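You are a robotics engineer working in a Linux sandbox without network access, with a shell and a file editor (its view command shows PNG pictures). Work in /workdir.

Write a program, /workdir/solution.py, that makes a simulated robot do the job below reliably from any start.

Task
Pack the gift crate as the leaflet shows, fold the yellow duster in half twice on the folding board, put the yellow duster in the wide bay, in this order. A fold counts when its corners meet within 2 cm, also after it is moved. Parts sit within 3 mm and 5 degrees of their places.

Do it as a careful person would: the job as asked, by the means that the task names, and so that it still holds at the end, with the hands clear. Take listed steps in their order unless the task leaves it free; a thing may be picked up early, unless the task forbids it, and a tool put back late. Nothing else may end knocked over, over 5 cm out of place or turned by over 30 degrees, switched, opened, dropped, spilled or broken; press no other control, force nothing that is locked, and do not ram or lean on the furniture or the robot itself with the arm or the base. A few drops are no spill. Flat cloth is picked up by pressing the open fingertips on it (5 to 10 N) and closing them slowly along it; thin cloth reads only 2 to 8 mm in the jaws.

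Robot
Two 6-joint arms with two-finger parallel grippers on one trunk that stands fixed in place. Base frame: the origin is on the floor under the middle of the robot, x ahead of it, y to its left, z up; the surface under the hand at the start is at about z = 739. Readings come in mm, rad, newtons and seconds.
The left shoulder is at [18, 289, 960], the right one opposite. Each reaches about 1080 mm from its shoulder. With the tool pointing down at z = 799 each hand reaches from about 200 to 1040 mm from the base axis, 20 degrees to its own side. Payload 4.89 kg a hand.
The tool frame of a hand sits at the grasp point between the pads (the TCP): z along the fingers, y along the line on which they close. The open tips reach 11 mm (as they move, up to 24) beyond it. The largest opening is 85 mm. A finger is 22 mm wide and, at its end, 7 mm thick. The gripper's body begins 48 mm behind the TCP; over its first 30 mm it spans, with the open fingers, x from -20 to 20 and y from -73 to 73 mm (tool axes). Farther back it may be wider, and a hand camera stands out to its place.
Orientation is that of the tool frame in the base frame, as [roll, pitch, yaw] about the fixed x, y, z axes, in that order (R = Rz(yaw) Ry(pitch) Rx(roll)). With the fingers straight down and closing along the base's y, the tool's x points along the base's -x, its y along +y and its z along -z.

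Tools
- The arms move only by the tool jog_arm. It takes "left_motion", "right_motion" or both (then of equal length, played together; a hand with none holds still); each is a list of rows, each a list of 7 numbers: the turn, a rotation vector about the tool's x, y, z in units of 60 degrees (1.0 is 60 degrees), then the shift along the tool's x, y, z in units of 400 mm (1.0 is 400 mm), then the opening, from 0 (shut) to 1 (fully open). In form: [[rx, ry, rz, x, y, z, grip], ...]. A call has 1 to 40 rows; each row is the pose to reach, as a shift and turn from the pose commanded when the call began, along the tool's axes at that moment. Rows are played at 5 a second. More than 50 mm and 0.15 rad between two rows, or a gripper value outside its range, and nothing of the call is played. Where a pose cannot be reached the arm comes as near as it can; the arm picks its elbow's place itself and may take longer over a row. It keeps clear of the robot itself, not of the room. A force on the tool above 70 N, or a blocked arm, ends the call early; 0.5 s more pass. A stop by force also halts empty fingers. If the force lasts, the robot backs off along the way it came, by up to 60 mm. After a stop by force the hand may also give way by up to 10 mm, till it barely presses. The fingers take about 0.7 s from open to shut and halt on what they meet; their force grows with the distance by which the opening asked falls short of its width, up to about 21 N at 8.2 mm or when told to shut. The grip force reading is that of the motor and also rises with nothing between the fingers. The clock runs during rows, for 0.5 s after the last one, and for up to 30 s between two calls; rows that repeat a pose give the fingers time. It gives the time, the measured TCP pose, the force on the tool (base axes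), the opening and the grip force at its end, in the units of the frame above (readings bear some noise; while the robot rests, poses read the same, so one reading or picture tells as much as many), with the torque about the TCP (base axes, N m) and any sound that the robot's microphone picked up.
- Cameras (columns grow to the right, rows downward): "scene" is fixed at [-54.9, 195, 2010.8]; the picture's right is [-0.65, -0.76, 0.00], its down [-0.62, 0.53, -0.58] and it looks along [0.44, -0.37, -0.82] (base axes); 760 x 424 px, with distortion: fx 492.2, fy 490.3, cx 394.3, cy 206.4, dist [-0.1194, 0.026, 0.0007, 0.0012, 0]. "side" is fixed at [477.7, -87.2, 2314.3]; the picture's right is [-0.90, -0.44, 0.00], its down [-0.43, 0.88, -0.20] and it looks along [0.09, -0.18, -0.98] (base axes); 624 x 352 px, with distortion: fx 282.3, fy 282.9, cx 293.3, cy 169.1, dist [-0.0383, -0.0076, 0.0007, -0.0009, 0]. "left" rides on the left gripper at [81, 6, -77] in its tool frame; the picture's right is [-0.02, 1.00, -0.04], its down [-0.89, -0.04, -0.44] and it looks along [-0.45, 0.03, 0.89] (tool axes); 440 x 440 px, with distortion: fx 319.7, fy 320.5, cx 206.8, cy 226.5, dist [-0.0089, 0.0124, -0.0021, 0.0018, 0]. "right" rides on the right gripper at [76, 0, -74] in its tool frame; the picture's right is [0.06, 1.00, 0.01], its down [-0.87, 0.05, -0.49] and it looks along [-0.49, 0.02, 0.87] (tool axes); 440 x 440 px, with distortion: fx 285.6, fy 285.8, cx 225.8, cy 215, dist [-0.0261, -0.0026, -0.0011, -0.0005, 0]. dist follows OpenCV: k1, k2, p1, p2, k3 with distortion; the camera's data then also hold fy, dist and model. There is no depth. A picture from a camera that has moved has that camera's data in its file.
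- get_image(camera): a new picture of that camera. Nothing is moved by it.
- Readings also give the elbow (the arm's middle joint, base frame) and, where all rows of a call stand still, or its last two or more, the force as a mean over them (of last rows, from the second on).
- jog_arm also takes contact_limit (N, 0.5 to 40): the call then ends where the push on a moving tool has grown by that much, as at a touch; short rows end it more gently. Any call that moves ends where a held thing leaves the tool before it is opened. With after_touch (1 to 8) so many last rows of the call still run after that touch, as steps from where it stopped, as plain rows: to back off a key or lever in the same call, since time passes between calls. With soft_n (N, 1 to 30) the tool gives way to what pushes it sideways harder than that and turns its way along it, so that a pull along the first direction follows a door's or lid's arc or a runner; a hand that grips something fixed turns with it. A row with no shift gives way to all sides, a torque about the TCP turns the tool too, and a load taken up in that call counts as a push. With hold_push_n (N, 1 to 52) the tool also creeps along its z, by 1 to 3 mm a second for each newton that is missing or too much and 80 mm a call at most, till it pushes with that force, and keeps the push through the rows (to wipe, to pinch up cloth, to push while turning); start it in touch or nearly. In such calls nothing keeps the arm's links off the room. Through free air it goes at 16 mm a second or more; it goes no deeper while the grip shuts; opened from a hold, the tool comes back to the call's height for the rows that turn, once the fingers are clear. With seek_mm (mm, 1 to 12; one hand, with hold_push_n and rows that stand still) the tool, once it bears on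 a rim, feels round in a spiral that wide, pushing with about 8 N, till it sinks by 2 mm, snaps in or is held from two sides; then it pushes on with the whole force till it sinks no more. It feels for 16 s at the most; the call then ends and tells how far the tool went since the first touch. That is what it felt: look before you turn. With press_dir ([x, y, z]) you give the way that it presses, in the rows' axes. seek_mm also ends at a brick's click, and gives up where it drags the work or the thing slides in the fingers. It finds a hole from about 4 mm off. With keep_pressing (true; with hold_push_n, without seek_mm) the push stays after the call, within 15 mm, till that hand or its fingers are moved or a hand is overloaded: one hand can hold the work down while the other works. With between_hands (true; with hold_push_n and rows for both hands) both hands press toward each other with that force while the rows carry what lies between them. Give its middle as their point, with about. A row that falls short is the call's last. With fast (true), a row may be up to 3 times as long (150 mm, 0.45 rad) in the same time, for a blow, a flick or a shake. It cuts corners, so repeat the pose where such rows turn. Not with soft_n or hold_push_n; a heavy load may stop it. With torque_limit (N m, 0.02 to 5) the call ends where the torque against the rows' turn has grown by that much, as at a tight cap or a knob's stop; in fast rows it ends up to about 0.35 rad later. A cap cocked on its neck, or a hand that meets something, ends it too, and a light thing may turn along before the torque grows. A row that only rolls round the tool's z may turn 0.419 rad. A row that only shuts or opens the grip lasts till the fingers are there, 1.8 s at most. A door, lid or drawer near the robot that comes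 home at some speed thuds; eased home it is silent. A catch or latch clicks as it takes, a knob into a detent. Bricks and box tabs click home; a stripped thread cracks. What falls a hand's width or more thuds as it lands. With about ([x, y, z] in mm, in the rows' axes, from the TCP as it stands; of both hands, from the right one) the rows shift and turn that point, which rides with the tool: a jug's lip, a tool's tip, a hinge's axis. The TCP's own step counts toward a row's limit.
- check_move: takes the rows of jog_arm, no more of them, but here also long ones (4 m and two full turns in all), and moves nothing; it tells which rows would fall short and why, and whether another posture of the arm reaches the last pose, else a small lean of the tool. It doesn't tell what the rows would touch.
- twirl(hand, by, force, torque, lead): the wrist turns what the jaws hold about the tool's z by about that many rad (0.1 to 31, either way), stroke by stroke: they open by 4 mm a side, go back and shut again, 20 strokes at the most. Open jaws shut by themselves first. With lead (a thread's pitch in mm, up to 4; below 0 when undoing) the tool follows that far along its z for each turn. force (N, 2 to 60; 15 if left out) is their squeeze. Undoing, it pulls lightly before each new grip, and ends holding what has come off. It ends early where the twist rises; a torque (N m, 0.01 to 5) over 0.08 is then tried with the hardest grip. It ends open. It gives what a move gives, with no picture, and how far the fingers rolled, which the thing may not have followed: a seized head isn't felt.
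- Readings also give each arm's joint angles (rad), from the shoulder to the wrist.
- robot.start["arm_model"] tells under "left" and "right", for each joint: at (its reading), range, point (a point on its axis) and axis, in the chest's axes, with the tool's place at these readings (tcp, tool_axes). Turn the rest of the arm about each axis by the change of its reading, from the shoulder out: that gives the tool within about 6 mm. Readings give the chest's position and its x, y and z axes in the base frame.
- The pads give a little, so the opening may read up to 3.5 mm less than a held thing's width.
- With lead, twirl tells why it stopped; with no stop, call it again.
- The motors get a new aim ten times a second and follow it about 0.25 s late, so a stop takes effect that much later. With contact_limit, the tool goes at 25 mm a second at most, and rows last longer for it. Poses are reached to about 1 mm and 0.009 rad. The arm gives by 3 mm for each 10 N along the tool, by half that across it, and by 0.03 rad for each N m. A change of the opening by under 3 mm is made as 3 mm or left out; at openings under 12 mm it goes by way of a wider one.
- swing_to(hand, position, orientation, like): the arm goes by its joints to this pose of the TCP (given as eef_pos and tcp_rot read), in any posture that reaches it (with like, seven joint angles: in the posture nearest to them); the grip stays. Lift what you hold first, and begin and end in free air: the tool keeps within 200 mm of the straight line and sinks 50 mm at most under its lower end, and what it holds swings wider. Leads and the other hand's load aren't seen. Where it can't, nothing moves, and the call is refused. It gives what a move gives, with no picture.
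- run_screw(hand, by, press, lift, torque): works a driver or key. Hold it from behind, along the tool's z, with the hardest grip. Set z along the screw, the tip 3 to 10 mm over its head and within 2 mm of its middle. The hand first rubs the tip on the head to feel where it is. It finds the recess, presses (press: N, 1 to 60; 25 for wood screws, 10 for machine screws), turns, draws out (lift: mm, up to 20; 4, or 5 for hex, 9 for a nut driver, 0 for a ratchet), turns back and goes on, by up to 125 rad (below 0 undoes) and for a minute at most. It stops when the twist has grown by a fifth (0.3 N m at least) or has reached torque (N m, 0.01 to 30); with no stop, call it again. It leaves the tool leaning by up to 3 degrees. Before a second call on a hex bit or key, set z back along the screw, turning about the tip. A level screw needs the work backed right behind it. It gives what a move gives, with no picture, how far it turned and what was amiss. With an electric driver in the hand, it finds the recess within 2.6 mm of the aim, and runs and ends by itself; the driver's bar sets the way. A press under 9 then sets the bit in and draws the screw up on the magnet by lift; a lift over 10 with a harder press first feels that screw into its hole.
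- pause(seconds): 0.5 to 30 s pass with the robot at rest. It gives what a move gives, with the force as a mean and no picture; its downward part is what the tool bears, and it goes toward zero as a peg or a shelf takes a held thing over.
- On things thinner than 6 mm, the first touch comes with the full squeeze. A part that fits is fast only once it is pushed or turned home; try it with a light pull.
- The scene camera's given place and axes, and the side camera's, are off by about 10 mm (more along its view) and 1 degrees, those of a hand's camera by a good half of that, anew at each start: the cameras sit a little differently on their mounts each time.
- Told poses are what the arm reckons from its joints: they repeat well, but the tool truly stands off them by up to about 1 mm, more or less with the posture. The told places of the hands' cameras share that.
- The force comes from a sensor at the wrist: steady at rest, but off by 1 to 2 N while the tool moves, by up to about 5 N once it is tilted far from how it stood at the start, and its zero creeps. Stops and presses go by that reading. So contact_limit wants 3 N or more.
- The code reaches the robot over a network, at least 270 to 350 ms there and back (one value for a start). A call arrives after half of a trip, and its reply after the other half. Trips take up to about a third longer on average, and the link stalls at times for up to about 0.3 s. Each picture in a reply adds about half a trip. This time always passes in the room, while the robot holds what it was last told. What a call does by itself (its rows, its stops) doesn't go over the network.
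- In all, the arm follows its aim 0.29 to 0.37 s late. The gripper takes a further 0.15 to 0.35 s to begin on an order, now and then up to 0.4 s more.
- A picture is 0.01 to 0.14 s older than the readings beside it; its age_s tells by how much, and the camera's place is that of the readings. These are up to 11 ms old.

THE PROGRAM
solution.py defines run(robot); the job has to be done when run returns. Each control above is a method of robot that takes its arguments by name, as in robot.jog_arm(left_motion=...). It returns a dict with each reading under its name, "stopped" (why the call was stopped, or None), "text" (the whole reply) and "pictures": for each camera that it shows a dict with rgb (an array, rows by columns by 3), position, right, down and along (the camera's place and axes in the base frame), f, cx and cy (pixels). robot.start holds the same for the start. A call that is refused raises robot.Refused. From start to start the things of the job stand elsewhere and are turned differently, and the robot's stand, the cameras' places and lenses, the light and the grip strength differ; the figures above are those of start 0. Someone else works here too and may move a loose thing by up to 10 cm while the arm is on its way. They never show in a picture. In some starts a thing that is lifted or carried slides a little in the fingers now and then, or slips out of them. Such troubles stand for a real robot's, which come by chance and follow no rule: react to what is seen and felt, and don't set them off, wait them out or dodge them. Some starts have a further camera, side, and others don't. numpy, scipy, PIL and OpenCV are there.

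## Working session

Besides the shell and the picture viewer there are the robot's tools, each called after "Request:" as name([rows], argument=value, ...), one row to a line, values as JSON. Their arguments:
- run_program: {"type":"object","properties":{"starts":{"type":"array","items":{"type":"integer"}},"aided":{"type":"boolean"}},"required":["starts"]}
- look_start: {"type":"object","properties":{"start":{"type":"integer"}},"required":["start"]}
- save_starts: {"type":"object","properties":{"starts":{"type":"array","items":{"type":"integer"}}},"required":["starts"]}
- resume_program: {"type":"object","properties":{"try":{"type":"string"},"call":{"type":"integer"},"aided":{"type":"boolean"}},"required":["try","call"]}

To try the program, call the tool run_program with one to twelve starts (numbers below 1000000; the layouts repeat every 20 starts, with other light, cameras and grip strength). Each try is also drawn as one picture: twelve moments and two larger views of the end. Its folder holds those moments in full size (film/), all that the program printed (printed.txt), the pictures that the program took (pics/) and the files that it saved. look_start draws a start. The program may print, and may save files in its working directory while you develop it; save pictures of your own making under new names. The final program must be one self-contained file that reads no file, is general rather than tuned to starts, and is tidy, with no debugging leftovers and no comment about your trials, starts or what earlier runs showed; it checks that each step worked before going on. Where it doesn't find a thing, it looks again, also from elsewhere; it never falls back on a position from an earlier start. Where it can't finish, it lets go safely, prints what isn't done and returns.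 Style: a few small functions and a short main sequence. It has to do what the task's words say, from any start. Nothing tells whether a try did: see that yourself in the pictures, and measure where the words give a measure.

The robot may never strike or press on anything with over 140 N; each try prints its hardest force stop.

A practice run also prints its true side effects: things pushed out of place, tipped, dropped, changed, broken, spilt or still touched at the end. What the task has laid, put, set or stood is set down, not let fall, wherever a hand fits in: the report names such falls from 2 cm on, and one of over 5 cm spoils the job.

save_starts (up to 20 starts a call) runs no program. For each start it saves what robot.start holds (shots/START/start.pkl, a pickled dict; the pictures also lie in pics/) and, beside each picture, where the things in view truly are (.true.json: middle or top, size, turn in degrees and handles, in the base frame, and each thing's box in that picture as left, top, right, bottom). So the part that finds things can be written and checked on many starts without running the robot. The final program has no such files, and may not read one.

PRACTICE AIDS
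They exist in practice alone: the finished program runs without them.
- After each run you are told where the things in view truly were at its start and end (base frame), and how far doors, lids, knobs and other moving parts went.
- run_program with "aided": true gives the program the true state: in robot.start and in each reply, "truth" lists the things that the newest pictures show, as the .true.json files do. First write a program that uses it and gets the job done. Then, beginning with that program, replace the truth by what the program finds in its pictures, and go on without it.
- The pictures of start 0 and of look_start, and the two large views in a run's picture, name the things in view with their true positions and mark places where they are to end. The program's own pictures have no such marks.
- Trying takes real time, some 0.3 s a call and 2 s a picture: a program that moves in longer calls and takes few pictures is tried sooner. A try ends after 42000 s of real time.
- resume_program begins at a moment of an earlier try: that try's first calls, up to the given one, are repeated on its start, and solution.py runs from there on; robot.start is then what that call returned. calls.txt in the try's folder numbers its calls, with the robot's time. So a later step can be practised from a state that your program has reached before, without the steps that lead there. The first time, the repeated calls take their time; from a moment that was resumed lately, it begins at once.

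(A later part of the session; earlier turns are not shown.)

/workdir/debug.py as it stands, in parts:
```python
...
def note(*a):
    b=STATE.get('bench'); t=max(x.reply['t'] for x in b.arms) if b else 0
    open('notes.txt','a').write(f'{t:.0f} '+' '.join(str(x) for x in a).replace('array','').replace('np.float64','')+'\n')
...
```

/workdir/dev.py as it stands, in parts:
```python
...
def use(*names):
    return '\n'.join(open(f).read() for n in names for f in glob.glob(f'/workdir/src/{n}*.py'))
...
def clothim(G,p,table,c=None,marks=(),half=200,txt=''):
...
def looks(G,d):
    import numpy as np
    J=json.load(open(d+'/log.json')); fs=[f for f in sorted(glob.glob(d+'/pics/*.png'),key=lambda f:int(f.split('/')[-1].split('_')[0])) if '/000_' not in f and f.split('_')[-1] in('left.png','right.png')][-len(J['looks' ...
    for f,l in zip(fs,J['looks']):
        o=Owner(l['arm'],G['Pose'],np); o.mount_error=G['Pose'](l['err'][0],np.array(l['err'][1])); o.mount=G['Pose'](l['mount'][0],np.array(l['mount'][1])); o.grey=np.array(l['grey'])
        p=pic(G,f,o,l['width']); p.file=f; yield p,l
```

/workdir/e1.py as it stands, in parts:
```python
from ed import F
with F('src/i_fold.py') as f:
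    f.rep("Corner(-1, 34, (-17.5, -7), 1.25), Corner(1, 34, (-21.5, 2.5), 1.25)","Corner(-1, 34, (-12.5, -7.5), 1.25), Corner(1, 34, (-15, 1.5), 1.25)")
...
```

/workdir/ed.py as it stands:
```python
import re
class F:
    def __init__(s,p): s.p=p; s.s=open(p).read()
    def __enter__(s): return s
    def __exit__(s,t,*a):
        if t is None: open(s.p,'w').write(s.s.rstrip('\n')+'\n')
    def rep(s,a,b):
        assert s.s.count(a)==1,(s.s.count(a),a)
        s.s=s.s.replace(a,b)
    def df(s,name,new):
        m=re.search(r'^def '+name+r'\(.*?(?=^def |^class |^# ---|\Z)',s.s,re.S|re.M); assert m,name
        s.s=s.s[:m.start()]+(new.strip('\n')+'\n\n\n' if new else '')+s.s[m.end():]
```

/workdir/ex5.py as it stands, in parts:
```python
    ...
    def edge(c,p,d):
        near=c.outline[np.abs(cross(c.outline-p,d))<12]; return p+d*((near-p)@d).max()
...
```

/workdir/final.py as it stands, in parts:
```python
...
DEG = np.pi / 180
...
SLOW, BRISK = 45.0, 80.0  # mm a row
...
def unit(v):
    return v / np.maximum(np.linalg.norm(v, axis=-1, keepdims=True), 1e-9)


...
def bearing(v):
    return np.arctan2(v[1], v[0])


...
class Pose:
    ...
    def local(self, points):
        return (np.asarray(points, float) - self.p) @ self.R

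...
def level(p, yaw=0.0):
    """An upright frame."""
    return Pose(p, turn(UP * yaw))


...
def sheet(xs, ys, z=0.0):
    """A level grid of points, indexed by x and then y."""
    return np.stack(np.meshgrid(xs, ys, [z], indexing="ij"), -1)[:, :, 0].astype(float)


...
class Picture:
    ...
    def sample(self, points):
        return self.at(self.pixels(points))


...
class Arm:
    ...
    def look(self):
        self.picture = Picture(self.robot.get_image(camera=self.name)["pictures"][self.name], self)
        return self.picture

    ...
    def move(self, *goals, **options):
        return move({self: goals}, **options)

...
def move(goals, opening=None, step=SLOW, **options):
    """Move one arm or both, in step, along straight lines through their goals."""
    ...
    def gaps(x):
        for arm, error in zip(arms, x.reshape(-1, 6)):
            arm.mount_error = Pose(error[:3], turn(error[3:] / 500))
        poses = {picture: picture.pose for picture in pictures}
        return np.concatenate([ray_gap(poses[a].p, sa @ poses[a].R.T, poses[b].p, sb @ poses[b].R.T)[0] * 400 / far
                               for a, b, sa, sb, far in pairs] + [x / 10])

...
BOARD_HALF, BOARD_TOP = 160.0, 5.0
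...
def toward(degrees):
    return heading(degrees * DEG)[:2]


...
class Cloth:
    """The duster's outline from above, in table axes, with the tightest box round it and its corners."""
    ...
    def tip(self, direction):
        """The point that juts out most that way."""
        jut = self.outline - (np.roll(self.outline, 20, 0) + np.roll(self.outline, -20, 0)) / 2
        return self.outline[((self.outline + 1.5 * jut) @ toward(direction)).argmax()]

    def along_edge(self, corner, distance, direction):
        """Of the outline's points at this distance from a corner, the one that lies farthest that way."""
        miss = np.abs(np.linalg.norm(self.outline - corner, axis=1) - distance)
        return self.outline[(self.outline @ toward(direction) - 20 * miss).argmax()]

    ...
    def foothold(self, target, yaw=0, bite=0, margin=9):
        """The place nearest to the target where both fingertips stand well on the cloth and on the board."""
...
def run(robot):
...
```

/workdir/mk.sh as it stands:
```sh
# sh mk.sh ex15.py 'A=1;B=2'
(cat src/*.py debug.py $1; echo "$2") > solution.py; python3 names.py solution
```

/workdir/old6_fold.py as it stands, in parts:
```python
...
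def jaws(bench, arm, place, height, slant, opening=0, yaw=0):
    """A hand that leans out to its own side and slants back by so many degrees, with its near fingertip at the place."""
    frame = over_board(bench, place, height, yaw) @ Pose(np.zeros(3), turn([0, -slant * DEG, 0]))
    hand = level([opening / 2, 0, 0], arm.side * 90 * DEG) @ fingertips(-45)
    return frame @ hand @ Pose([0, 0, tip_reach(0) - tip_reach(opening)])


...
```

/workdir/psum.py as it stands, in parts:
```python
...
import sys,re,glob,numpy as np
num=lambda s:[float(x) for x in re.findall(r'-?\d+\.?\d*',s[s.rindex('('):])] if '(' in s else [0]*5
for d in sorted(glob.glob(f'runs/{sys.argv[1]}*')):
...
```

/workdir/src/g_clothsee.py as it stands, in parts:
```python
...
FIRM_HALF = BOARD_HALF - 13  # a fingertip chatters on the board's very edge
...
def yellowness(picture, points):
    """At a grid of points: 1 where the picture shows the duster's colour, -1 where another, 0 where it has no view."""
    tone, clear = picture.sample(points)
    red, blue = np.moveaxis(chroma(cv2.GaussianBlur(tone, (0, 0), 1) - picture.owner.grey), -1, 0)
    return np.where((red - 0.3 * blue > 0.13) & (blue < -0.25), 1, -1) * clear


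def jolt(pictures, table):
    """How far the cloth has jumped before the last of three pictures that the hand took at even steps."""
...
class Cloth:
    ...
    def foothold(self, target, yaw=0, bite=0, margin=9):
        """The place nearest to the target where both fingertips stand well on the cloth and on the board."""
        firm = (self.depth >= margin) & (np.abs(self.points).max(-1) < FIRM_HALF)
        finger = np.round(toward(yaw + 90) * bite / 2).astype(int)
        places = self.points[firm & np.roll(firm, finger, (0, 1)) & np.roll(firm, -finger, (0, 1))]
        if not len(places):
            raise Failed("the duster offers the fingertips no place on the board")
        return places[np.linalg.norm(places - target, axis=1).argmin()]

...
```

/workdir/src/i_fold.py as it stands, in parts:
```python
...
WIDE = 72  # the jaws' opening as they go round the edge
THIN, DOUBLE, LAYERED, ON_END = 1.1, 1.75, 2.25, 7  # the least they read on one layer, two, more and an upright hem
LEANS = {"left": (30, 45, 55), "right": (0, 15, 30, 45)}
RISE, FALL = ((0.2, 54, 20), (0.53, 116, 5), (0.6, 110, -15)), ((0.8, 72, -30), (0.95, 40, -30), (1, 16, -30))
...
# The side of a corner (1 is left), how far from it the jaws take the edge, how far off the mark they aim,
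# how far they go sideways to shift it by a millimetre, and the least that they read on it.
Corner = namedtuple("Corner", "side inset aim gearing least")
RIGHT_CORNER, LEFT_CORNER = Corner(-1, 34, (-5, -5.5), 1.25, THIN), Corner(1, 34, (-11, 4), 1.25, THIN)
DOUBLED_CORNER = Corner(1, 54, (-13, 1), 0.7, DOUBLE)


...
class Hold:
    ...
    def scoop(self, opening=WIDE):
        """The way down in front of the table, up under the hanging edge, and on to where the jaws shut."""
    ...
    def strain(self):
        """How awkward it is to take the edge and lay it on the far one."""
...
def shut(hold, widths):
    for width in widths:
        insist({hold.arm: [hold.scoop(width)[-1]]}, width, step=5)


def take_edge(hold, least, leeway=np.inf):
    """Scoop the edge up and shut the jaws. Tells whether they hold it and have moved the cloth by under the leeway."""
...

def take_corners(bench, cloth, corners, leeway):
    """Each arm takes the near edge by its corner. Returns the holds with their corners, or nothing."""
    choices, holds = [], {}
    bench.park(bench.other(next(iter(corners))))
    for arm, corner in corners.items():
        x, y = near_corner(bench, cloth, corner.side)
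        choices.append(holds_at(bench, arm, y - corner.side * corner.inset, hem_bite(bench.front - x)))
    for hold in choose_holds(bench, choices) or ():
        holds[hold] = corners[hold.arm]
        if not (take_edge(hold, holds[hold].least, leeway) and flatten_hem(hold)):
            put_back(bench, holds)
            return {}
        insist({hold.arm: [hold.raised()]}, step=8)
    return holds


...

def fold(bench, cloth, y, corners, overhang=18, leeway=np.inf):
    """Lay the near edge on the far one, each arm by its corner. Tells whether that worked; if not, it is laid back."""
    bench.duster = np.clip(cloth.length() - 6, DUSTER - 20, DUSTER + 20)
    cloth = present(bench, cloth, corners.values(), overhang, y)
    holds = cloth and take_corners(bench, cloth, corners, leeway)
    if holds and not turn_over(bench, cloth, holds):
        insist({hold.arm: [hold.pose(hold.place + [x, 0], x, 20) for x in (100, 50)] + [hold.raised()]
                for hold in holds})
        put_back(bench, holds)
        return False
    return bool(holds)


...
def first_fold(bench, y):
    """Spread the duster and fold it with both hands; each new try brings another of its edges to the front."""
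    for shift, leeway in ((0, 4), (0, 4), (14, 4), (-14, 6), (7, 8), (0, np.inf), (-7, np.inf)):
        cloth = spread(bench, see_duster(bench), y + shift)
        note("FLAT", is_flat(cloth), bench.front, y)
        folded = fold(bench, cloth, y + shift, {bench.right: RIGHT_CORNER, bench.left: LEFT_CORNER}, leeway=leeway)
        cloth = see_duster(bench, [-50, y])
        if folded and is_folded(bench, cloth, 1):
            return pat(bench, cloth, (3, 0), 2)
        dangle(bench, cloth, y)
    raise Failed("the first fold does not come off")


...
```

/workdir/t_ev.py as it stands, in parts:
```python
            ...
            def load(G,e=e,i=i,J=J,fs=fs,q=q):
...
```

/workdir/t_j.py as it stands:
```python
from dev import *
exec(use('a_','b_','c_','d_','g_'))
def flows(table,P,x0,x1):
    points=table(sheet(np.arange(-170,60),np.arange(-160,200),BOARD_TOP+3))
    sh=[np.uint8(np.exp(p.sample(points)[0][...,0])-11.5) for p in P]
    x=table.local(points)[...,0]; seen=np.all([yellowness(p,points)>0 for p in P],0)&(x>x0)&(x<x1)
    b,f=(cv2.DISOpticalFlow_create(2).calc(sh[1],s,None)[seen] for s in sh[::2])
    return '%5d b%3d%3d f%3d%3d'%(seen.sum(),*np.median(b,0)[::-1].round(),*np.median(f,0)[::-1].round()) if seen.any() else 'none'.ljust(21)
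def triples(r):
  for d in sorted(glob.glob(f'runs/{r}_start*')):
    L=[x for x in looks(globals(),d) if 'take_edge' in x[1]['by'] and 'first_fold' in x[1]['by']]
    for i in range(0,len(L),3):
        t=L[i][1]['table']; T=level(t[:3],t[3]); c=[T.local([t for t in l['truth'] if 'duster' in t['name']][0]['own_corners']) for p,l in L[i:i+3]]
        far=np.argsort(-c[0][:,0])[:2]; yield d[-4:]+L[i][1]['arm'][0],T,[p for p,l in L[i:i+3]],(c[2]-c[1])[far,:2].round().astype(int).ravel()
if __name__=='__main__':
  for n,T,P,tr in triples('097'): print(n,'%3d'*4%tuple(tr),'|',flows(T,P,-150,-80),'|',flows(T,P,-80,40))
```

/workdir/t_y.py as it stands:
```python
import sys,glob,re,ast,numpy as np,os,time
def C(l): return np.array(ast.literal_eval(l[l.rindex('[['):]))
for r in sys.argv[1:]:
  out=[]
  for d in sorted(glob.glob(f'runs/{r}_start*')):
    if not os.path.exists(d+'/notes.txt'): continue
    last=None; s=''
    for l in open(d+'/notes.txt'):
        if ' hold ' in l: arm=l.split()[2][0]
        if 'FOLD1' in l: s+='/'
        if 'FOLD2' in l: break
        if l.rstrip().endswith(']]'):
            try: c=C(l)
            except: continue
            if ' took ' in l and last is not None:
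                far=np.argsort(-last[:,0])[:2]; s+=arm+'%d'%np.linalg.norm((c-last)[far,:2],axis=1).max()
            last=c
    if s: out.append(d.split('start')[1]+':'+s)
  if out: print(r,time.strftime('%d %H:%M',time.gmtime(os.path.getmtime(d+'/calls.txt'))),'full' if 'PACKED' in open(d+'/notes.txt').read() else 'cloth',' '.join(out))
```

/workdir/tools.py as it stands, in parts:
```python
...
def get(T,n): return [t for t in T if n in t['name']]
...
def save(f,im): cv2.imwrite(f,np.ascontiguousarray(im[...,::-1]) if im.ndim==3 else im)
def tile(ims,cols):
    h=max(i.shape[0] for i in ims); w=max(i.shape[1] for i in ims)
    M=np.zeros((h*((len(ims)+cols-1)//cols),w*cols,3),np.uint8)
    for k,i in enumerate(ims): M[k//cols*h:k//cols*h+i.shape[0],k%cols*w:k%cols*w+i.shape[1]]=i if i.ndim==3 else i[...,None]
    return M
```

```bash
cd /workdir && cut_() { sed -n '/seeing the duster/,/# -* the job/p' $1; }; cut_ runs/081_start177/solution.py > /tmp/a81; cut_ runs/083_start187/solution.py > /tmp/a83; cut_ runs/090_start1001/solution.py > /tmp/a90;  cut_ runs/097_start1031/solution.py > /tmp/a97; diff /tmp/a81 /tmp/a83 | cut -c1-170; echo ======; diff /tmp/a83 /tmp/a90 | cut -c1-170 | head -150; tail -12 runs/083_start187/solution.py
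```

```text
221c221,222
<     return cloth.sides.min() > 0.935 * max(*cloth.sides, DUSTER) and cloth.bulge < 1.09
---
>     """Whether all its sides are at full length; the near one is wavy where it hangs over the board's edge."""
>     return (cloth.sides + [0, 10, 0, 0]).min() > 0.935 * max(*cloth.sides, DUSTER) and cloth.bulge < 1.09
238c239
< THIN, LAYERED = 1.1, 2.25  # the least that they read with cloth between them, and with more than two layers
---
> THIN, LAYERED, ON_END = 1.1, 2.25, 7  # the least that they read on cloth, on over two layers and on an upright hem
251,252c252,253
< RIGHT_CORNER, LEFT_CORNER = Corner(-1, 34, (-11, -6), 1.25), Corner(1, 34, (-18, 3), 1.25)
< DOUBLED_CORNER = Corner(1, 54, (-20, 0.5), 0.7)
---
> RIGHT_CORNER, LEFT_CORNER = Corner(-1, 34, (-7, -6), 1.25), Corner(1, 34, (-13.5, 3.5), 1.25)
> DOUBLED_CORNER = Corner(1, 54, (-15, 1.5), 0.7)
419c420
<     if hold.arm.width > 7:
---
>     if hold.arm.width > ON_END:
424c425
<     return THIN < hold.arm.width < 7
---
>     return THIN < hold.arm.width < ON_END
430,431c431,433
<         shut(hold, (0, 18))
<         insist({hold.arm: [hold.scoop(18)[0], bench.aloft(hold.scoop(18)[0], 60)]})
---
>         opening = 18 if hold.arm.width < ON_END else 45
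>         shut(hold, (0, opening))
>         insist({hold.arm: [hold.scoop(opening)[0], bench.aloft(hold.scoop(opening)[0], 60)]})
469c471,472
<     return np.add([far[0] + drift, hold.place[1] + corner.gearing * (far - near)[1]], corner.aim)
---
>     spare = 0.3 * (bench.front - near[0])  # of a long overhang, more juts out of the jaws
>     return np.add([far[0] + drift - spare, hold.place[1] + corner.gearing * (far - near)[1]], corner.aim)
513a517,521
> def is_folded(bench, cloth, times):
>     """Whether the cloth has the size that it should have when it is folded once or twice."""
>     return np.abs(np.sort(cloth.size) - 8 - bench.duster / np.array([2, times])).max() < 24
> 
> 
516c524
<     for shift in (0, 0, 18, -18, 9):
---
>     for shift in (0, 0, 14, -14, 7):
520,523c528,533
<         if fold(bench, cloth, y + shift, {bench.right: RIGHT_CORNER, bench.left: LEFT_CORNER}):
<             return pat(bench, see_duster(bench, [-50, y]), (3, 0), 2)
<         dangle(bench, see_duster(bench), y)
<     raise Failed("the duster's edge does not stay in the jaws")
---
>         folded = fold(bench, cloth, y + shift, {bench.right: RIGHT_CORNER, bench.left: LEFT_CORNER})
>         cloth = see_duster(bench, [-50, y])
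>         if folded and is_folded(bench, cloth, 1):
>             return pat(bench, cloth, (3, 0), 2)
>         dangle(bench, cloth, y)
>     raise Failed("the first fold does not come off")
544,545c554
<         if fold(bench, turn_strip(bench, cloth, y), y, {arm: DOUBLED_CORNER}, overhang):
<             return pat(bench, see_duster(bench, [-50, y]), (0,), 4)
---
>         folded = fold(bench, turn_strip(bench, cloth, y), y, {arm: DOUBLED_CORNER}, overhang)
546a556,557
>         if folded and is_folded(bench, cloth, 2):
>             return pat(bench, cloth, (0,), 4)
548c559
<     raise Failed("the duster's edge does not stay in the jaws")
---
>     raise Failed("the second fold does not come off")
552c563
<     """The right hand takes the folded duster by its last fold; it tries again if the layers do not lie flat in it."""
---
>     """The right hand takes the folded duster by its last fold; it tries again if it has not caught all layers."""
554c565
<     for y, more, (least, most) in ((-72, 0, (LAYERED, 7)), (-84, 4, (LAYERED, 7)), (-78, 0, (THIN, 18))):
---
>     for y, more, least in ((-72, 0, LAYERED), (-84, 4, LAYERED), (-78, 0, THIN)):
563c574
<             if take_edge(hold) and least < hold.arm.width < most:
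---
>             if take_edge(hold) and hold.arm.width > least:
583,589c594,600
< def put_away(bench, cloth):
<     """Trail the packet into the wide bay; on its way out the hand wipes the held edge down."""
<     hold = take_packet(bench, cloth)
<     arm, bay = hold.arm, bench.table.inverse() @ bench.crate.bay()
<     for pose in trail(hold, bay):
<         insist({arm: [within_reach(arm, pose)]}, step=10)
<         note("c", hold.arm.width, *gaps())
---
> def lay_in_bay(bench, hold):
>     """Trail the packet into the wide bay, as far as it stays held; on its way out the hand wipes the held edge down."""
>     arm, bay = hold.arm, bench.crate.bay()
>     for pose in trail(hold, bench.table.inverse() @ bay):
>         if arm.width > THIN:
>             insist({arm: [within_reach(arm, pose)]}, step=10)
>             note("c", hold.arm.width, *gaps())
592c603
<     insist({arm: [arm.pose + bench.crate.bay().R @ [0, -18, 42]]}, step=5)
---
>     insist({arm: [arm.pose + bay.R @ [0, -18, 42]]}, step=5)
595c606,625
<     return bench.view(arm, bay.p, 300, 60, 0)
---
> 
> 
> def lies_in_bay(bench):
>     """Whether the wide bay shows about as much yellow as the folded duster has."""
>     bay = bench.crate.bay()
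>     picture = bench.view(bench.right, bench.table.local(bay.p), 300, 60, 0) or bench.right.look()
>     area = (yellowness(picture, bay(sheet(np.arange(-85, 85), np.arange(-85, 85), 8))) > 0).sum()
>     note("BAY", round(area / (bench.duster / 2) ** 2, 2))
>     return area > 0.7 * (bench.duster / 2) ** 2
> 
> 
> def put_away(bench, cloth):
>     for _ in range(3):
>         lay_in_bay(bench, take_packet(bench, cloth))
>         if lies_in_bay(bench):
>             return
>         cloth = see_duster(bench, [-80, -40])
>         if not is_folded(bench, cloth, 2):
>             break
>     raise Failed("the duster has slipped from the jaws")
======
48d47
<         self.fill = self.area / self.size.prod()
67a67,71
>     def length(self):
>         """The median length of its threads along the yaw."""
>         lanes = np.unique(self.points[self.mask] @ toward(self.yaw + 90) // 4, return_counts=True)[1]
>         return np.median(lanes) / 4
> 
241a246
> JUT = 24  # how far the packet is pushed out over the table's edge
247,248c252,253
< # Where the jaws shut, out from the table's edge and up from the board, and how deep they dive before.
< Bite = namedtuple("Bite", "out height depth")
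---
> # Where the jaws shut, out from the table's edge and up from the board, and how far out and down they dive before.
> Bite = namedtuple("Bite", "out height berth depth")
252,253c257,258
< RIGHT_CORNER, LEFT_CORNER = Corner(-1, 34, (-7, -6), 1.25), Corner(1, 34, (-13.5, 3.5), 1.25)
< DOUBLED_CORNER = Corner(1, 54, (-15, 1.5), 0.7)
---
> RIGHT_CORNER, LEFT_CORNER = Corner(-1, 34, (-5, -5.5), 1.25), Corner(1, 34, (-11, 4), 1.25)
> DOUBLED_CORNER = Corner(1, 54, (-13, 1), 0.7)
257c262
<     return Bite(*np.clip([0.4 * overhang - 1, 0.4 * overhang - 8, overhang + 7], [4, -4, 28], [12, 4, 38]))
---
>     return Bite(*np.clip([0.4 * overhang - 1, 0.4 * overhang - 8, 28, overhang + 7], [4, -4, 28, 28], [12, 4, 28, 38]))
279,281c284,288
<         slant, last, front, (x, y), (_, top, depth) = self.slant, self.last_slant, self.bench.front, self.place, self.bite
<         stops = ((30, 20, 25), (28, -depth, slant - 10 * (slant > 40)), (4 + max(48 - slant, 0) / 5, -5 - depth, slant),
<                  (4.5, -20, slant), (max(front - x, 4), min(top - 6, 2), (slant + last) / 2), (front - x, top, last))
---
>         slant, last, front, (x, y) = self.slant, self.last_slant, self.bench.front, self.place
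>         _, top, berth, depth = self.bite
>         stops = ((berth + 2, 20, 25), (berth, -depth, slant - 10 * (slant > 40)),
>                  (4 + max(48 - slant, 0) / 5, -5 - depth, slant), (4.5, -20, slant),
>                  (max(front - x, 4), min(top - 6, 2), (slant + last) / 2), (front - x, top, last))
471c478
<     spare = 0.3 * (bench.front - near[0])  # of a long overhang, more juts out of the jaws
---
>     spare = 0.4 * (bench.front + cloth.extent(hold.place, 180))  # of a long overhang, more juts out of the jaws
494a502
>     bench.duster = np.clip(cloth.length() - 6, DUSTER - 20, DUSTER + 20)
527d534
<         bench.duster = np.sqrt(cloth.area) - 2
557c564
<             return pat(bench, cloth, (0,), 4)
---
>             return crease(bench, pat(bench, cloth, (0,), 4))
561a569,573
> def crease(bench, cloth):
>     """Press the last fold flat where the jaws are to take it."""
>     return slide(bench, [(cloth.midline(180)[0] + 5 * toward(cloth.yaw), cloth.yaw)], 14, 16)
> 
> 
567c579
<         cloth = offer(bench, cloth, spine, cloth.yaw, [bench.front - 23 - more, y], 36)
---
>         cloth = offer(bench, cloth, spine, cloth.yaw, [bench.front - JUT - more, y], 36)
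569c581
<         bite = Bite(-2 - more, 18 + more, 22)
---
>         bite = Bite(-2 - more, 18 + more, JUT + 6, 32)
def seat_err(part):
    b=STATE['bench']; t=_near(b.crate,b.crate.pose.p)
    return _off(part,seat_of(b,part)+np.r_[t['centre'][:2]-b.crate.pose.p[:2],0]) if t else 'no crate'
def guarded(f):
    def run(robot):
        try: f(robot)
        except Exception:
            import traceback; note("CRASH",[(f.name,f.lineno) for f in traceback.extract_tb(_sys.exc_info()[2])][1:],repr(_sys.exc_info()[1]))
    return run

run=guarded(run)
```

```bash
cd /workdir && cut_() { sed -n '1,/# -* .*calib/p' $1 | head -330; }; cut_ runs/083_start187/solution.py > /tmp/a83; cut_ runs/090_start1001/solution.py > /tmp/a90; diff /tmp/a83 /tmp/a90 | cut -c1-170 | head -60; cat ex37.py; python3 t_y.py 076 077 079 080 081 083 090 097
```

```text
# resume before the right hand's scoop
CASES={(30,30):(-90,11),(30,15):(-78,22),(45,30):(-96,14)}
@guarded
def run(robot):
    b=again(robot); b.front=-204.5; b.duster=261
    b.left.rest=tool(b.table([-790,b.table.local(b.left.base)[1]+400,300]),120*DEG)
    y,o=CASES[LS]
    h=Hold(b,b.right,y,hem_bite(o),*LS,40); a=b.right; a.opening=WIDE
    if LEVEL: h.level_out()
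    a.move(*h.scoop()[1:],step=12)
    for w in W:
        shut(h,[w]); a.look(); note(w,h.last_slant,a.width,gaps()[1])
    insist({a:[h.raised()]},step=8); note('raised',a.width,gaps()[1])
076 01 00:00 full 120:r0l0/l0 122:r18r0r4l0/l0 123:r0l0/r0 124:r1l1/r11 125:r8l2/l3 128:r0 130:r0l0/l0 131:r1l2/r0 132:r1r1l2/l0 133:r3l1/l1 138:r10l6/r0
077 01 00:00 full 140:r1l1/l1 141:r1l0/r0 142:r2r0l0/l0l0 143:r1l0/ 144:r2l0/r8 145:r0l0/l0 146:r1l1/r1 147:r1l2/r1 148:r14l3/l1 149:r1l0/l3 150:r1l1/l2 151:r0l1/r0
079 01 00:00 full 141:r1l1/r1 143:r0l1/r1 147:r1l1/r1 149:r1l0/l2 156:r5l0/r1 160:r0l0/l0 162:r5r0r1r1r0 164:r13r1l1/r0 165:r4l2/l1 166:r1l2/r5 168:r1l0/l0 170:r0l0/l0
081 01 00:00 full 149:r1l2/l0 162:r1l0/l0 172:r0r0l0/l2 173:r0l0/l0 174:r0l0/l7 175:r0l0/r3 176:r0l2/r0 177:r0l1/r0 178:r0l1/r5 179:r0l0/l0 188:r0l0/l5
083 01 00:00 full 149:r1l2/l1 171:r0l1/r0 176:r0l0/r1 180:r0l0/l0 181:r1l0/r10 182:r0l0/l0 183:r0r3l0/r2 184:r0l1/r1 185:r3l0/l0 186:r0l1/r7 187:r0l0/r0 189:r0l1/l0
090 01 00:00 cloth 1001:r1l3/r0 1002:r14l0/l7 1003:r0r1l1/r7 1004:r1l11/r2 1005:r15l1/l0 1008:r0r6l1/l1 1009:r1l0r0l0r0l0r0l0/l0 1010:r0l0/l0 1012:r18l5/l0 1016:r0l10/r2 1018:r0l0/r0 1029:r0l0/l0
097 01 00:00 cloth 1031:r0l4r2l0/r1 1032:r2l8/l0 1035:r7r0r0l1r1l1/r6 1038:r0l0/r0 1039:r1l1/l1 1042:r5r1r6r0l2/l1l0 1044:r6r0l1/r4 1045:r0l0/l1
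```

```bash
cd /workdir && python3 - <<'E'
from ed import F
with F('src/g_clothsee.py') as f:
    f.df('jolt','''def jolt(pictures, table):
    """How far the cloth has jumped toward the hand between two pictures that it took at the table's edge."""
    points = table(sheet(np.arange(-160, -70), np.arange(-160, 200), BOARD_TOP + 3))
    shades = [np.uint8(np.exp(picture.sample(points)[0][..., 0]) - 11.5) for picture in pictures]
    seen = np.all([yellowness(picture, points) > 0 for picture in pictures], 0)
    across, along = np.median(cv2.DISOpticalFlow_create(2).calc(*shades, None)[seen], 0) if seen.any() else (0, 0)
    return np.hypot(across, min(along, 0))
''')
E
cat > t_j3.py <<'E'
from t_j import *
print(' '.join('%s:%d/%.1f'%(n,np.linalg.norm(tr.reshape(2,2),axis=1).max(),jolt(P[1:],T)) for n,T,P,tr in triples('097')))
for d in sorted(glob.glob('runs/09[1-5]_start*')):
    L=list(looks(globals(),d)); t=L[0][1]['table']; T=level(t[:3],t[3]); o=[]
    for (p,l),(q,m) in zip(L,L[1:]):
        c=[T.local([t for t in k['truth'] if 'duster' in t['name']][0]['own_corners']) for k in (l,m)]; far=np.argsort(-c[0][:,0])[:2]
        o.append('%d/%.1f'%(np.linalg.norm((c[1]-c[0])[far,:2],axis=1).max(),jolt([p,q],T)))
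    print(d,*o)
E
python3 t_j3.py 2>&1 | tail
```

```text
1031r:0/1.7 1031l:3/1.9 1031r:2/1.8 1031l:0/1.6 1032r:2/2.2 1032l:8/2.0 1035r:7/4.2 1035r:0/1.3 1035r:1/2.3 1035l:1/0.3 1035r:1/1.3 1035l:1/1.0 1038r:0/0.5 1038l:0/1.2 1039r:1/0.3 1039l:0/1.7 1042r:0/0.8 1042r:1/3.4 1042r:6/6.1 1042r:0/2.8 1042l:2/1.8 1044r:6/4.4 1044r:0/0.2 1044l:0/1.1 1045r:0/2.3 1045l:0/2.5
runs/091_start1012 0/0.8 0/14.4 0/0.6 0/0.6 0/1.6 0/2.9 0/0.5 0/1.2 0/0.5 0/0.9 0/0.0 0/0.4 0/0.2 0/0.4 0/0.3 0/0.1 30/16.9
Traceback (most recent call last):
  File "/workdir/t_j3.py", line 4, in <module>
    L=list(looks(globals(),d)); t=L[0][1]['table']; T=level(t[:3],t[3]); o=[]
  File "/workdir/dev.py", line 46, in looks
    J=json.load(open(d+'/log.json')); fs=[f for f in sorted(glob.glob(d+'/pics/*.png'),key=lambda f:int(f.split('/')[-1].split('_')[0])) if '/000_' not in f and f.split('_')[-1] in('left.png','right.png')][-len(J['looks']):]
                ~~~~^^^^^^^^^^^^^^^
FileNotFoundError: [Errno 2] No such file or directory: 'runs/092_start1012/log.json'
```

```bash
cd /workdir && python3 - <<'E'
from ed import F
with F('src/i_fold.py') as f:
    f.rep('''# how far they go sideways to shift it by a millimetre, and the least that they read on it.
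Corner = namedtuple("Corner", "side inset aim gearing least")
RIGHT_CORNER, LEFT_CORNER = Corner(-1, 34, (-5, -5.5), 1.25, THIN), Corner(1, 34, (-11, 4), 1.25, THIN)
DOUBLED_CORNER = Corner(1, 54, (-13, 1), 0.7, DOUBLE)
''','''# how they must go to shift it a millimetre to the left, and the least that they read on it.
Corner = namedtuple("Corner", "side inset aim gearing least")
RIGHT_CORNER = Corner(-1, 34, (-5.5, -5.5), (-0.25, 1.25), THIN)
LEFT_CORNER = Corner(1, 34, (-8.5, 4), (0.28, 1.25), THIN)
DOUBLED_CORNER = Corner(1, 54, (-12, 0), (0, 0.7), DOUBLE)
''')
    f.df('take_edge','''def take_edge(hold, least, fussy=False):
    """Scoop the edge up and shut the jaws. Tells whether they hold it; if fussy, as one layer that has not jumped."""
    arm, pictures = hold.arm, []
    arm.move(*hold.way, opening=WIDE, step=BRISK + 0.01)
    note("hold", hold.arm.name, round(hold.place[1]), hold.lean, hold.skew, hold.slant, round(hold.strain()))
    if arm.move(*hold.scoop()[1:], step=12):
        return False
    for widths in ([54, 36, 18], [0]):
        shut(hold, widths)
        pictures.append(arm.look())
    note("took", hold.arm.width, *gaps())
    note("jolt", round(jolt(pictures, hold.bench.table), 1))
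    return arm.width > least and not (fussy and (RUCKED < arm.width < ON_END or jolt(pictures, hold.bench.table) > 5.5))
''')
    f.rep('''THIN, DOUBLE, LAYERED, ON_END = 1.1, 1.75, 2.25, 7  # the least they read on one layer, two, more and an upright hem
''','''THIN, DOUBLE, LAYERED = 1.1, 1.75, 2.25  # the least that they read on one layer, on two and on more
RUCKED, ON_END = 1.95, 7  # and on a single hem that is folded over, or stands upright between them
''')
    f.rep('def take_corners(bench, cloth, corners, leeway):','def take_corners(bench, cloth, corners, fussy):')
    f.rep('holds[hold].least, leeway)','holds[hold].least, fussy)')
    f.rep('''    return np.add([far[0] + drift - spare, hold.place[1] + corner.gearing * (far - near)[1]], corner.aim)''',
          '''    return np.add([far[0] + drift - spare, hold.place[1]], corner.aim) + np.multiply(corner.gearing, far[1] - near[1])''')
    f.rep('overhang=18, leeway=np.inf):','overhang=18, fussy=False):')
    f.rep('take_corners(bench, cloth, corners, leeway)\n    if holds','take_corners(bench, cloth, corners, fussy)\n    if holds')
    f.rep('''    for shift, leeway in ((0, 4), (0, 4), (14, 4), (-14, 6), (7, 8), (0, np.inf), (-7, np.inf)):''','''    for tries, shift in enumerate((0, 0, 14, -14, 7, 0, -7)):''')
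    f.rep('leeway=leeway)','fussy=tries < 5)')
E
grep -n leeway src/*.py; python3 - <<'E'
# regression of fold-1 x errors on dy for clean takes
import subprocess,re,numpy as np
o=subprocess.run('python3 t_all.py 08? 09?',shell=True,capture_output=True,text=True,cwd='/workdir').stdout
for grp in ('08','09'):
    A=np.array([[float(x) for x in re.findall(r'-?\d+\.?\d*',l.split(' ov')[1].replace('F2',''))] for l in o.strip().split('\n') if l.split()[1].startswith(grp)])
    A=A[(A[:,4:6].max(1)<8)&(A[:,3]<1.95)]
    for n,dy,ex,ey,ov in (('R',6,8,9,0),('L',7,10,11,1)):
        X=np.c_[np.ones(len(A)),A[:,dy],A[:,ov]-18]
        for k in (ex,ey):
            c=np.linalg.lstsq(X,A[:,k],rcond=None)[0]; print(grp,len(A),n,'xy'[k==ey],c.round(2),(A[:,k]-X@c).std().round(1))
E
grep -n -i -E 'stop|force' runs/097_start1042/notes.txt | head; grep -n -i -E 'force' runs/097_start1042/calls.txt | head -5; ls runs/097_start1042
```

```text
src/d_things.py:47:    Each kind gives rims (its level outlines), patches (points, their shade and the leeway of that), bands (points
src/d_things.py:96:            for points, colour, leeway in self.patches:
src/d_things.py:97:                miss = (gather(layers[points[0, 2]][..., 2:], points @ to_cells) - colour) / leeway
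src/e_bench.py:34:    def room(self, arm, pose, leeway=15):
src/e_bench.py:35:        """How far the arm stays from the furniture; the hand has some leeway."""
src/e_bench.py:37:        return min(min(box.distance(spheres).min() - 45, box.distance(hand).min() + leeway) for box in self.furniture())
src/f_pack.py:104:def track_crate(bench, arm, picture, leeway=0.0):
src/f_pack.py:105:    """Follow the crate and what is in it, once it is off by the leeway. Tells whether it has stayed about there."""
src/f_pack.py:115:    if shift < leeway:
src/f_pack.py:318:        steady = track_crate(bench, arm, arm.look(), leeway=0 if isinstance(part, Slat) else 2.5)
08 21 R x [0.77 0.33 0.47] 5.0
08 21 R y [ 0.65 -0.13 -0.64] 1.9
08 21 L x [-1.17 -0.14 -0.04] 5.8
08 21 L y [-1.42 -0.18  0.12] 3.1
09 14 R x [-0.67  0.39  0.68] 2.9
09 14 R y [-0.92  0.09 -0.28] 3.6
09 14 L x [-0.49 -0.75  0.07] 7.2
09 14 L y [-1.5  -0.07  0.46] 7.0
160:837 !! left stopped in row 5 (left hand): the held thing left the tool; the commanded pose is now the measured one [74.03 17.5  -0.7 ] insist slide
164:877 !! left stopped in row 2 (left hand): the held thing left the tool; the commanded pose is now the measured one [ 1.3  0.4 -1.4] insist slide
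169:895 !! left stopped in row 3 (left hand): the held thing left the tool; the commanded pose is now the measured one [3.87 2.76 0.5 ] insist slide
178:969 !! left stopped in row 2 (left hand): the held thing left the tool; the commanded pose is now the measured one [ 0.1 -0.1 -2.8] insist slide
186:1044 !! left stopped in row 2 (left hand): the held thing left the tool; the commanded pose is now the measured one [ 0.5  0.3 -2.8] insist slide
191:1065 !! left stopped in row 2 (left hand): the held thing left the tool; the commanded pose is now the measured one [-1.9 -0.3 -2.1] insist slide
200:1137 !! left stopped in row 2 (left hand): the held thing left the tool; the commanded pose is now the measured one [ 0.6  0.2 -2.2] insist slide
208:1215 !! left stopped in row 2 (left hand): the held thing left the tool; the commanded pose is now the measured one [ 0.8  0.  -2.5] insist slide
213:1235 !! left stopped in row 2 (left hand): the held thing left the tool; the commanded pose is now the measured one [-2.7 -0.7 -3. ] insist slide
222:1306 !! left stopped in row 2 (left hand): the held thing left the tool; the commanded pose is now the measured one [ 0.5  0.2 -2.8] insist slide
calls.txt
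film
film.png
log.json
notes.txt
pics
printed.txt
solution.py
state.pkl
```

```bash
cd /workdir && python3 - <<'E'
from ed import F
with F('src/i_fold.py') as f:
    f.rep('Corner(-1, 34, (-5.5, -5.5), (-0.25, 1.25), THIN)','Corner(-1, 34, (-5, -5.5), (-0.3, 1.25), THIN)')
    f.rep('Corner(1, 34, (-8.5, 4), (0.28, 1.25), THIN)','Corner(1, 34, (-9.5, 4.5), (0.3, 1.3), THIN)')
E
sed -n 152,164p runs/097_start1042/notes.txt | cut -c1-220; awk '$0 ~ /8[23][0-9]\./' runs/097_start1042/calls.txt | cut -c1-260 | head -30; ls runs/097_start1042/pics | head -0
```

```text
760   see 0.67 [273. 237.] 1.141 3 [214 233 246 153]
774   load 3 [  7. -22.]
782   see 0.75 [280. 231.] 1.13 16 [210 225 239 209]
790   load 0 [ 7. -2.]
805   see 0.72 [258. 271.] 1.094 23 [254 251 175 204]
813   load 0 [  7. -10.]
821   see 0.82 [266. 271.] 1.066 22 [259 256 193 245]
834   load 2 [15. -2.]
837 !! left stopped in row 5 (left hand): the held thing left the tool; the commanded pose is now the measured one [74.03 17.5  -0.7 ] insist slide
854   see 0.91 [268. 266.] 1.085 4 [260 250 232 248]
854 ROUND [235, 256, 248, 248, 356, 342] [[95, -114, 6], [-141, -126, 7], [-174, 120, 13], [82, 134, 6]]
864   load 1 [14. -1.]
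877 !! left stopped in row 2 (left hand): the held thing left the tool; the commanded pose is now the measured one [ 1.3  0.4 -1.4] insist slide
432 820.6 s jog_arm
433 821.0 s get_image
434 824.7 s jog_arm
435 827.8 s jog_arm
436 830.5 s jog_arm
437 832.4 s jog_arm
438 834.3 s jog_arm
439 836.8 s jog_arm
440 839.2 s jog_arm
960 1823.3 s jog_arm
961 1825.3 s jog_arm
962 1826.9 s jog_arm
963 1829.2 s jog_arm
964 1831.4 s jog_arm
965 1831.8 s get_image
966 1835.5 s jog_arm
967 1837.6 s jog_arm
968 1839.8 s jog_arm
```

```bash
cd /workdir && sed -n 1,60p dev.py | cut -c1-260; python3 - <<'E'
import json
J=json.load(open('/workdir/runs/097_start1042/log.json')); print(J.keys()); print({k:v for k,v in J['looks'][0].items() if k!='truth'})
E
```

```text
import glob,json,pickle,sys,time
from tools import loadd,save,tile,get,grid
def use(*names):
    return '\n'.join(open(f).read() for n in names for f in glob.glob(f'/workdir/src/{n}*.py'))
class Owner:
    load=[]
    def __init__(s,name,Pose,np): s.name=name; s.mount_error=Pose(np.zeros(3))
def surveys():
    return {int(d.split('start')[1].split('/')[0]):d.rsplit('/',1)[0] for d in sorted(glob.glob('/workdir/runs/*/survey.json'))}
def survey(s,G,calibrated=True):
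    import numpy as np,os
    d=surveys()[s]; J=json.load(open(d+'/survey.json'))
    class Rb: start=pickle.load(open(f'/workdir/shots/{s}/start.pkl','rb'))
    arms={n:G['Arm'](Rb,n) for n in('left','right')}
    fs=[f for f in sorted(glob.glob(d+'/pics/*.png')) if '/000_' not in f]; pics=[]
    for f,tag in zip(fs,J['log']):
        n=f.split('_')[-1][:-4]; p=pic(G,f,arms[n]); p.tag=tag; p.arm=n; p.file=f; pics.append(p)
    c=f'/workdir/cal/{s}.pkl'
    if calibrated and os.path.exists(c):
        for n,(p,R) in pickle.load(open(c,'rb')).items(): arms[n].mount_error=G['Pose'](p,R)
    T=J['truth']; b=get(T,'folding')[0]
    return arms,pics,T,G['level'](np.add(b['top'],[0,0,-5]),np.radians(b['yaw']+90))
def pic(G,f,arm,width=85):
    d=loadd(f); arm.width=width; arm.pose=G['Picture'](d).told@arm.mount.inverse()
    return G['Picture'](d,arm)
def draw(p,segs,sc=2,col=(0,255,255),im=None):
    import cv2,numpy as np
    if im is None:
        im=cv2.resize(p.rgb,None,fx=sc,fy=sc,interpolation=cv2.INTER_CUBIC)
        cv2.drawContours(im,cv2.findContours(cv2.resize(p.clear,None,fx=sc,fy=sc).astype('u1'),1,1)[0],-1,(255,0,255),1)
    if len(segs):
        for a,b in ((p.pixels(np.array(segs))+.5)*sc-.5): cv2.line(im,tuple((a*16).astype(int)),tuple((b*16).astype(int)),col,1,cv2.LINE_AA,4)
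    return im
def clothim(G,p,table,c=None,marks=(),half=200,txt=''):
    import cv2,numpy as np
    t,ok=p.sample(table(G['sheet'](np.arange(half,-half,-1),np.arange(half,-half,-1),8))); im=np.exp(t)-12; im=np.uint8(np.clip(im*235/np.percentile(im[...,0],98),0,255))
    f=lambda q:(int(half-q[1]),int(half-q[0]))
    if c is not None:
        cv2.polylines(im,[np.array([f(q) for q in c.outline])],True,(0,255,255))
        for q in c.corners: cv2.circle(im,f(q),6,(0,0,255),2)
    for k,q in enumerate(marks): cv2.circle(im,f(q),3,(255,0,0),-1); cv2.putText(im,str(k),(f(q)[0]+5,f(q)[1]),0,.5,(255,0,0))
    cv2.putText(im,txt,(2,16),0,.6,(255,255,255),2)
    return im
def looks(G,d):
    import numpy as np
    J=json.load(open(d+'/log.json')); fs=[f for f in sorted(glob.glob(d+'/pics/*.png'),key=lambda f:int(f.split('/')[-1].split('_')[0])) if '/000_' not in f and f.split('_')[-1] in('left.png','right.png')][-len(J['looks']):]
    for f,l in zip(fs,J['looks']):
        o=Owner(l['arm'],G['Pose'],np); o.mount_error=G['Pose'](l['err'][0],np.array(l['err'][1])); o.mount=G['Pose'](l['mount'][0],np.array(l['mount'][1])); o.grey=np.array(l['grey'])
        p=pic(G,f,o,l['width']); p.file=f; yield p,l
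dict_keys(['looks', 'notes'])
{'arm': 'left', 'width': 85.1, 'by': ['find_table', 'take_stock', 'run', 'run', '<module>', '_run_code'], 'tag': None, 't': 1.6, 'err': [[0.0, 0.0, 0.0], [[1.0, 0.0, 0.0], [0.0, 1.0, 0.0], [0.0, 0.0, 1.0]]], 'grey': [0.0, 0.0, 0.0], 'mount': [[81.66875619955874, 7.702017010211193, -78.13368796358873], [[-0.017443514608590328, -0.9111651303374823, -0.4116719920703614], [0.9992279575071492, -0.03038276039791985, 0.0249073645071853], [-0.0352024535251609, -0.41091969182272414, 0.910991654263708]]], 'table': None}
```

```bash
cd /workdir && cat > t_84.py <<'E'
from dev import *
exec(use('a_','b_','c_','d_','g_'))
ims=[]
for p,l in looks(globals(),'runs/097_start1042'):
    if 819<l['t']<856:
        t=l['table']; T=level(t[:3],t[3]); c=Cloth(p,T)
        corner=c.tip(50); along=unit(c.along_edge(corner,170,-20)-corner); yaw=bearing(along)/DEG+90
        place=c.foothold(corner+132*along-48*toward(yaw),yaw,88); print(l['t'],place,yaw,T.local([18,289,960]))
        ims.append(clothim(globals(),p,T,c,[place+44*toward(yaw+90),place-44*toward(yaw+90)],half=260))
        print([(k['name'],T.local(k.get('centre',k.get('top'))).round().tolist(),k['size']) for k in l['truth'] if 'crate' in k['name'] or 'board' in k['name']])
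save('v/a.png',tile(ims,2))
E
python3 t_84.py
```

```text
820.6 [131.   2.] 19.847765443139068 [-484.96 -116.93  220.25]
[('name board', [-138.0, -259.0, 25.0], [161.0, 5.0, 38.0]), ('folding board', [-0.0, 0.0, 5.0], [320.0, 320.0]), ('gift crate', [-2.0, -275.0, 23.0], [171.0, 294.0, 45.0])]
853.8 [43.  0.] 3.8076887987156027 [-484.96 -116.93  220.25]
[('name board', [-138.0, -259.0, 25.0], [161.0, 5.0, 38.0]), ('folding board', [-0.0, 0.0, 5.0], [320.0, 320.0]), ('gift crate', [-2.0, -275.0, 23.0], [171.0, 294.0, 45.0])]
```

View /workdir/v/a.png

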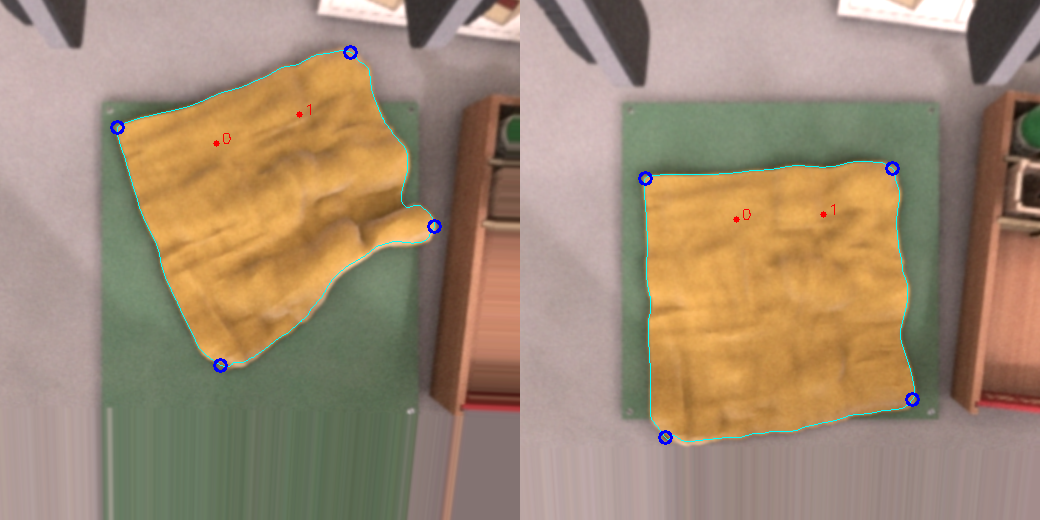

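```bash
cd /workdir && python3 - <<'E'
from ed import F
with F('src/g_clothsee.py') as f:
    f.rep('''< FIRM_HALF)
        finger =''','''< FIRM_HALF)
        firm &= self.points[..., 0] < FIRM_HALF - bite / 10  # open fingers that lean come down further out
        finger =''')
E
sh mk.sh ex25.py '' && python3 strip.py
```

```text
unused local edges eye
unused local edges eye
unused local edges eye
undefined {'trouble'} 2216 lines
```

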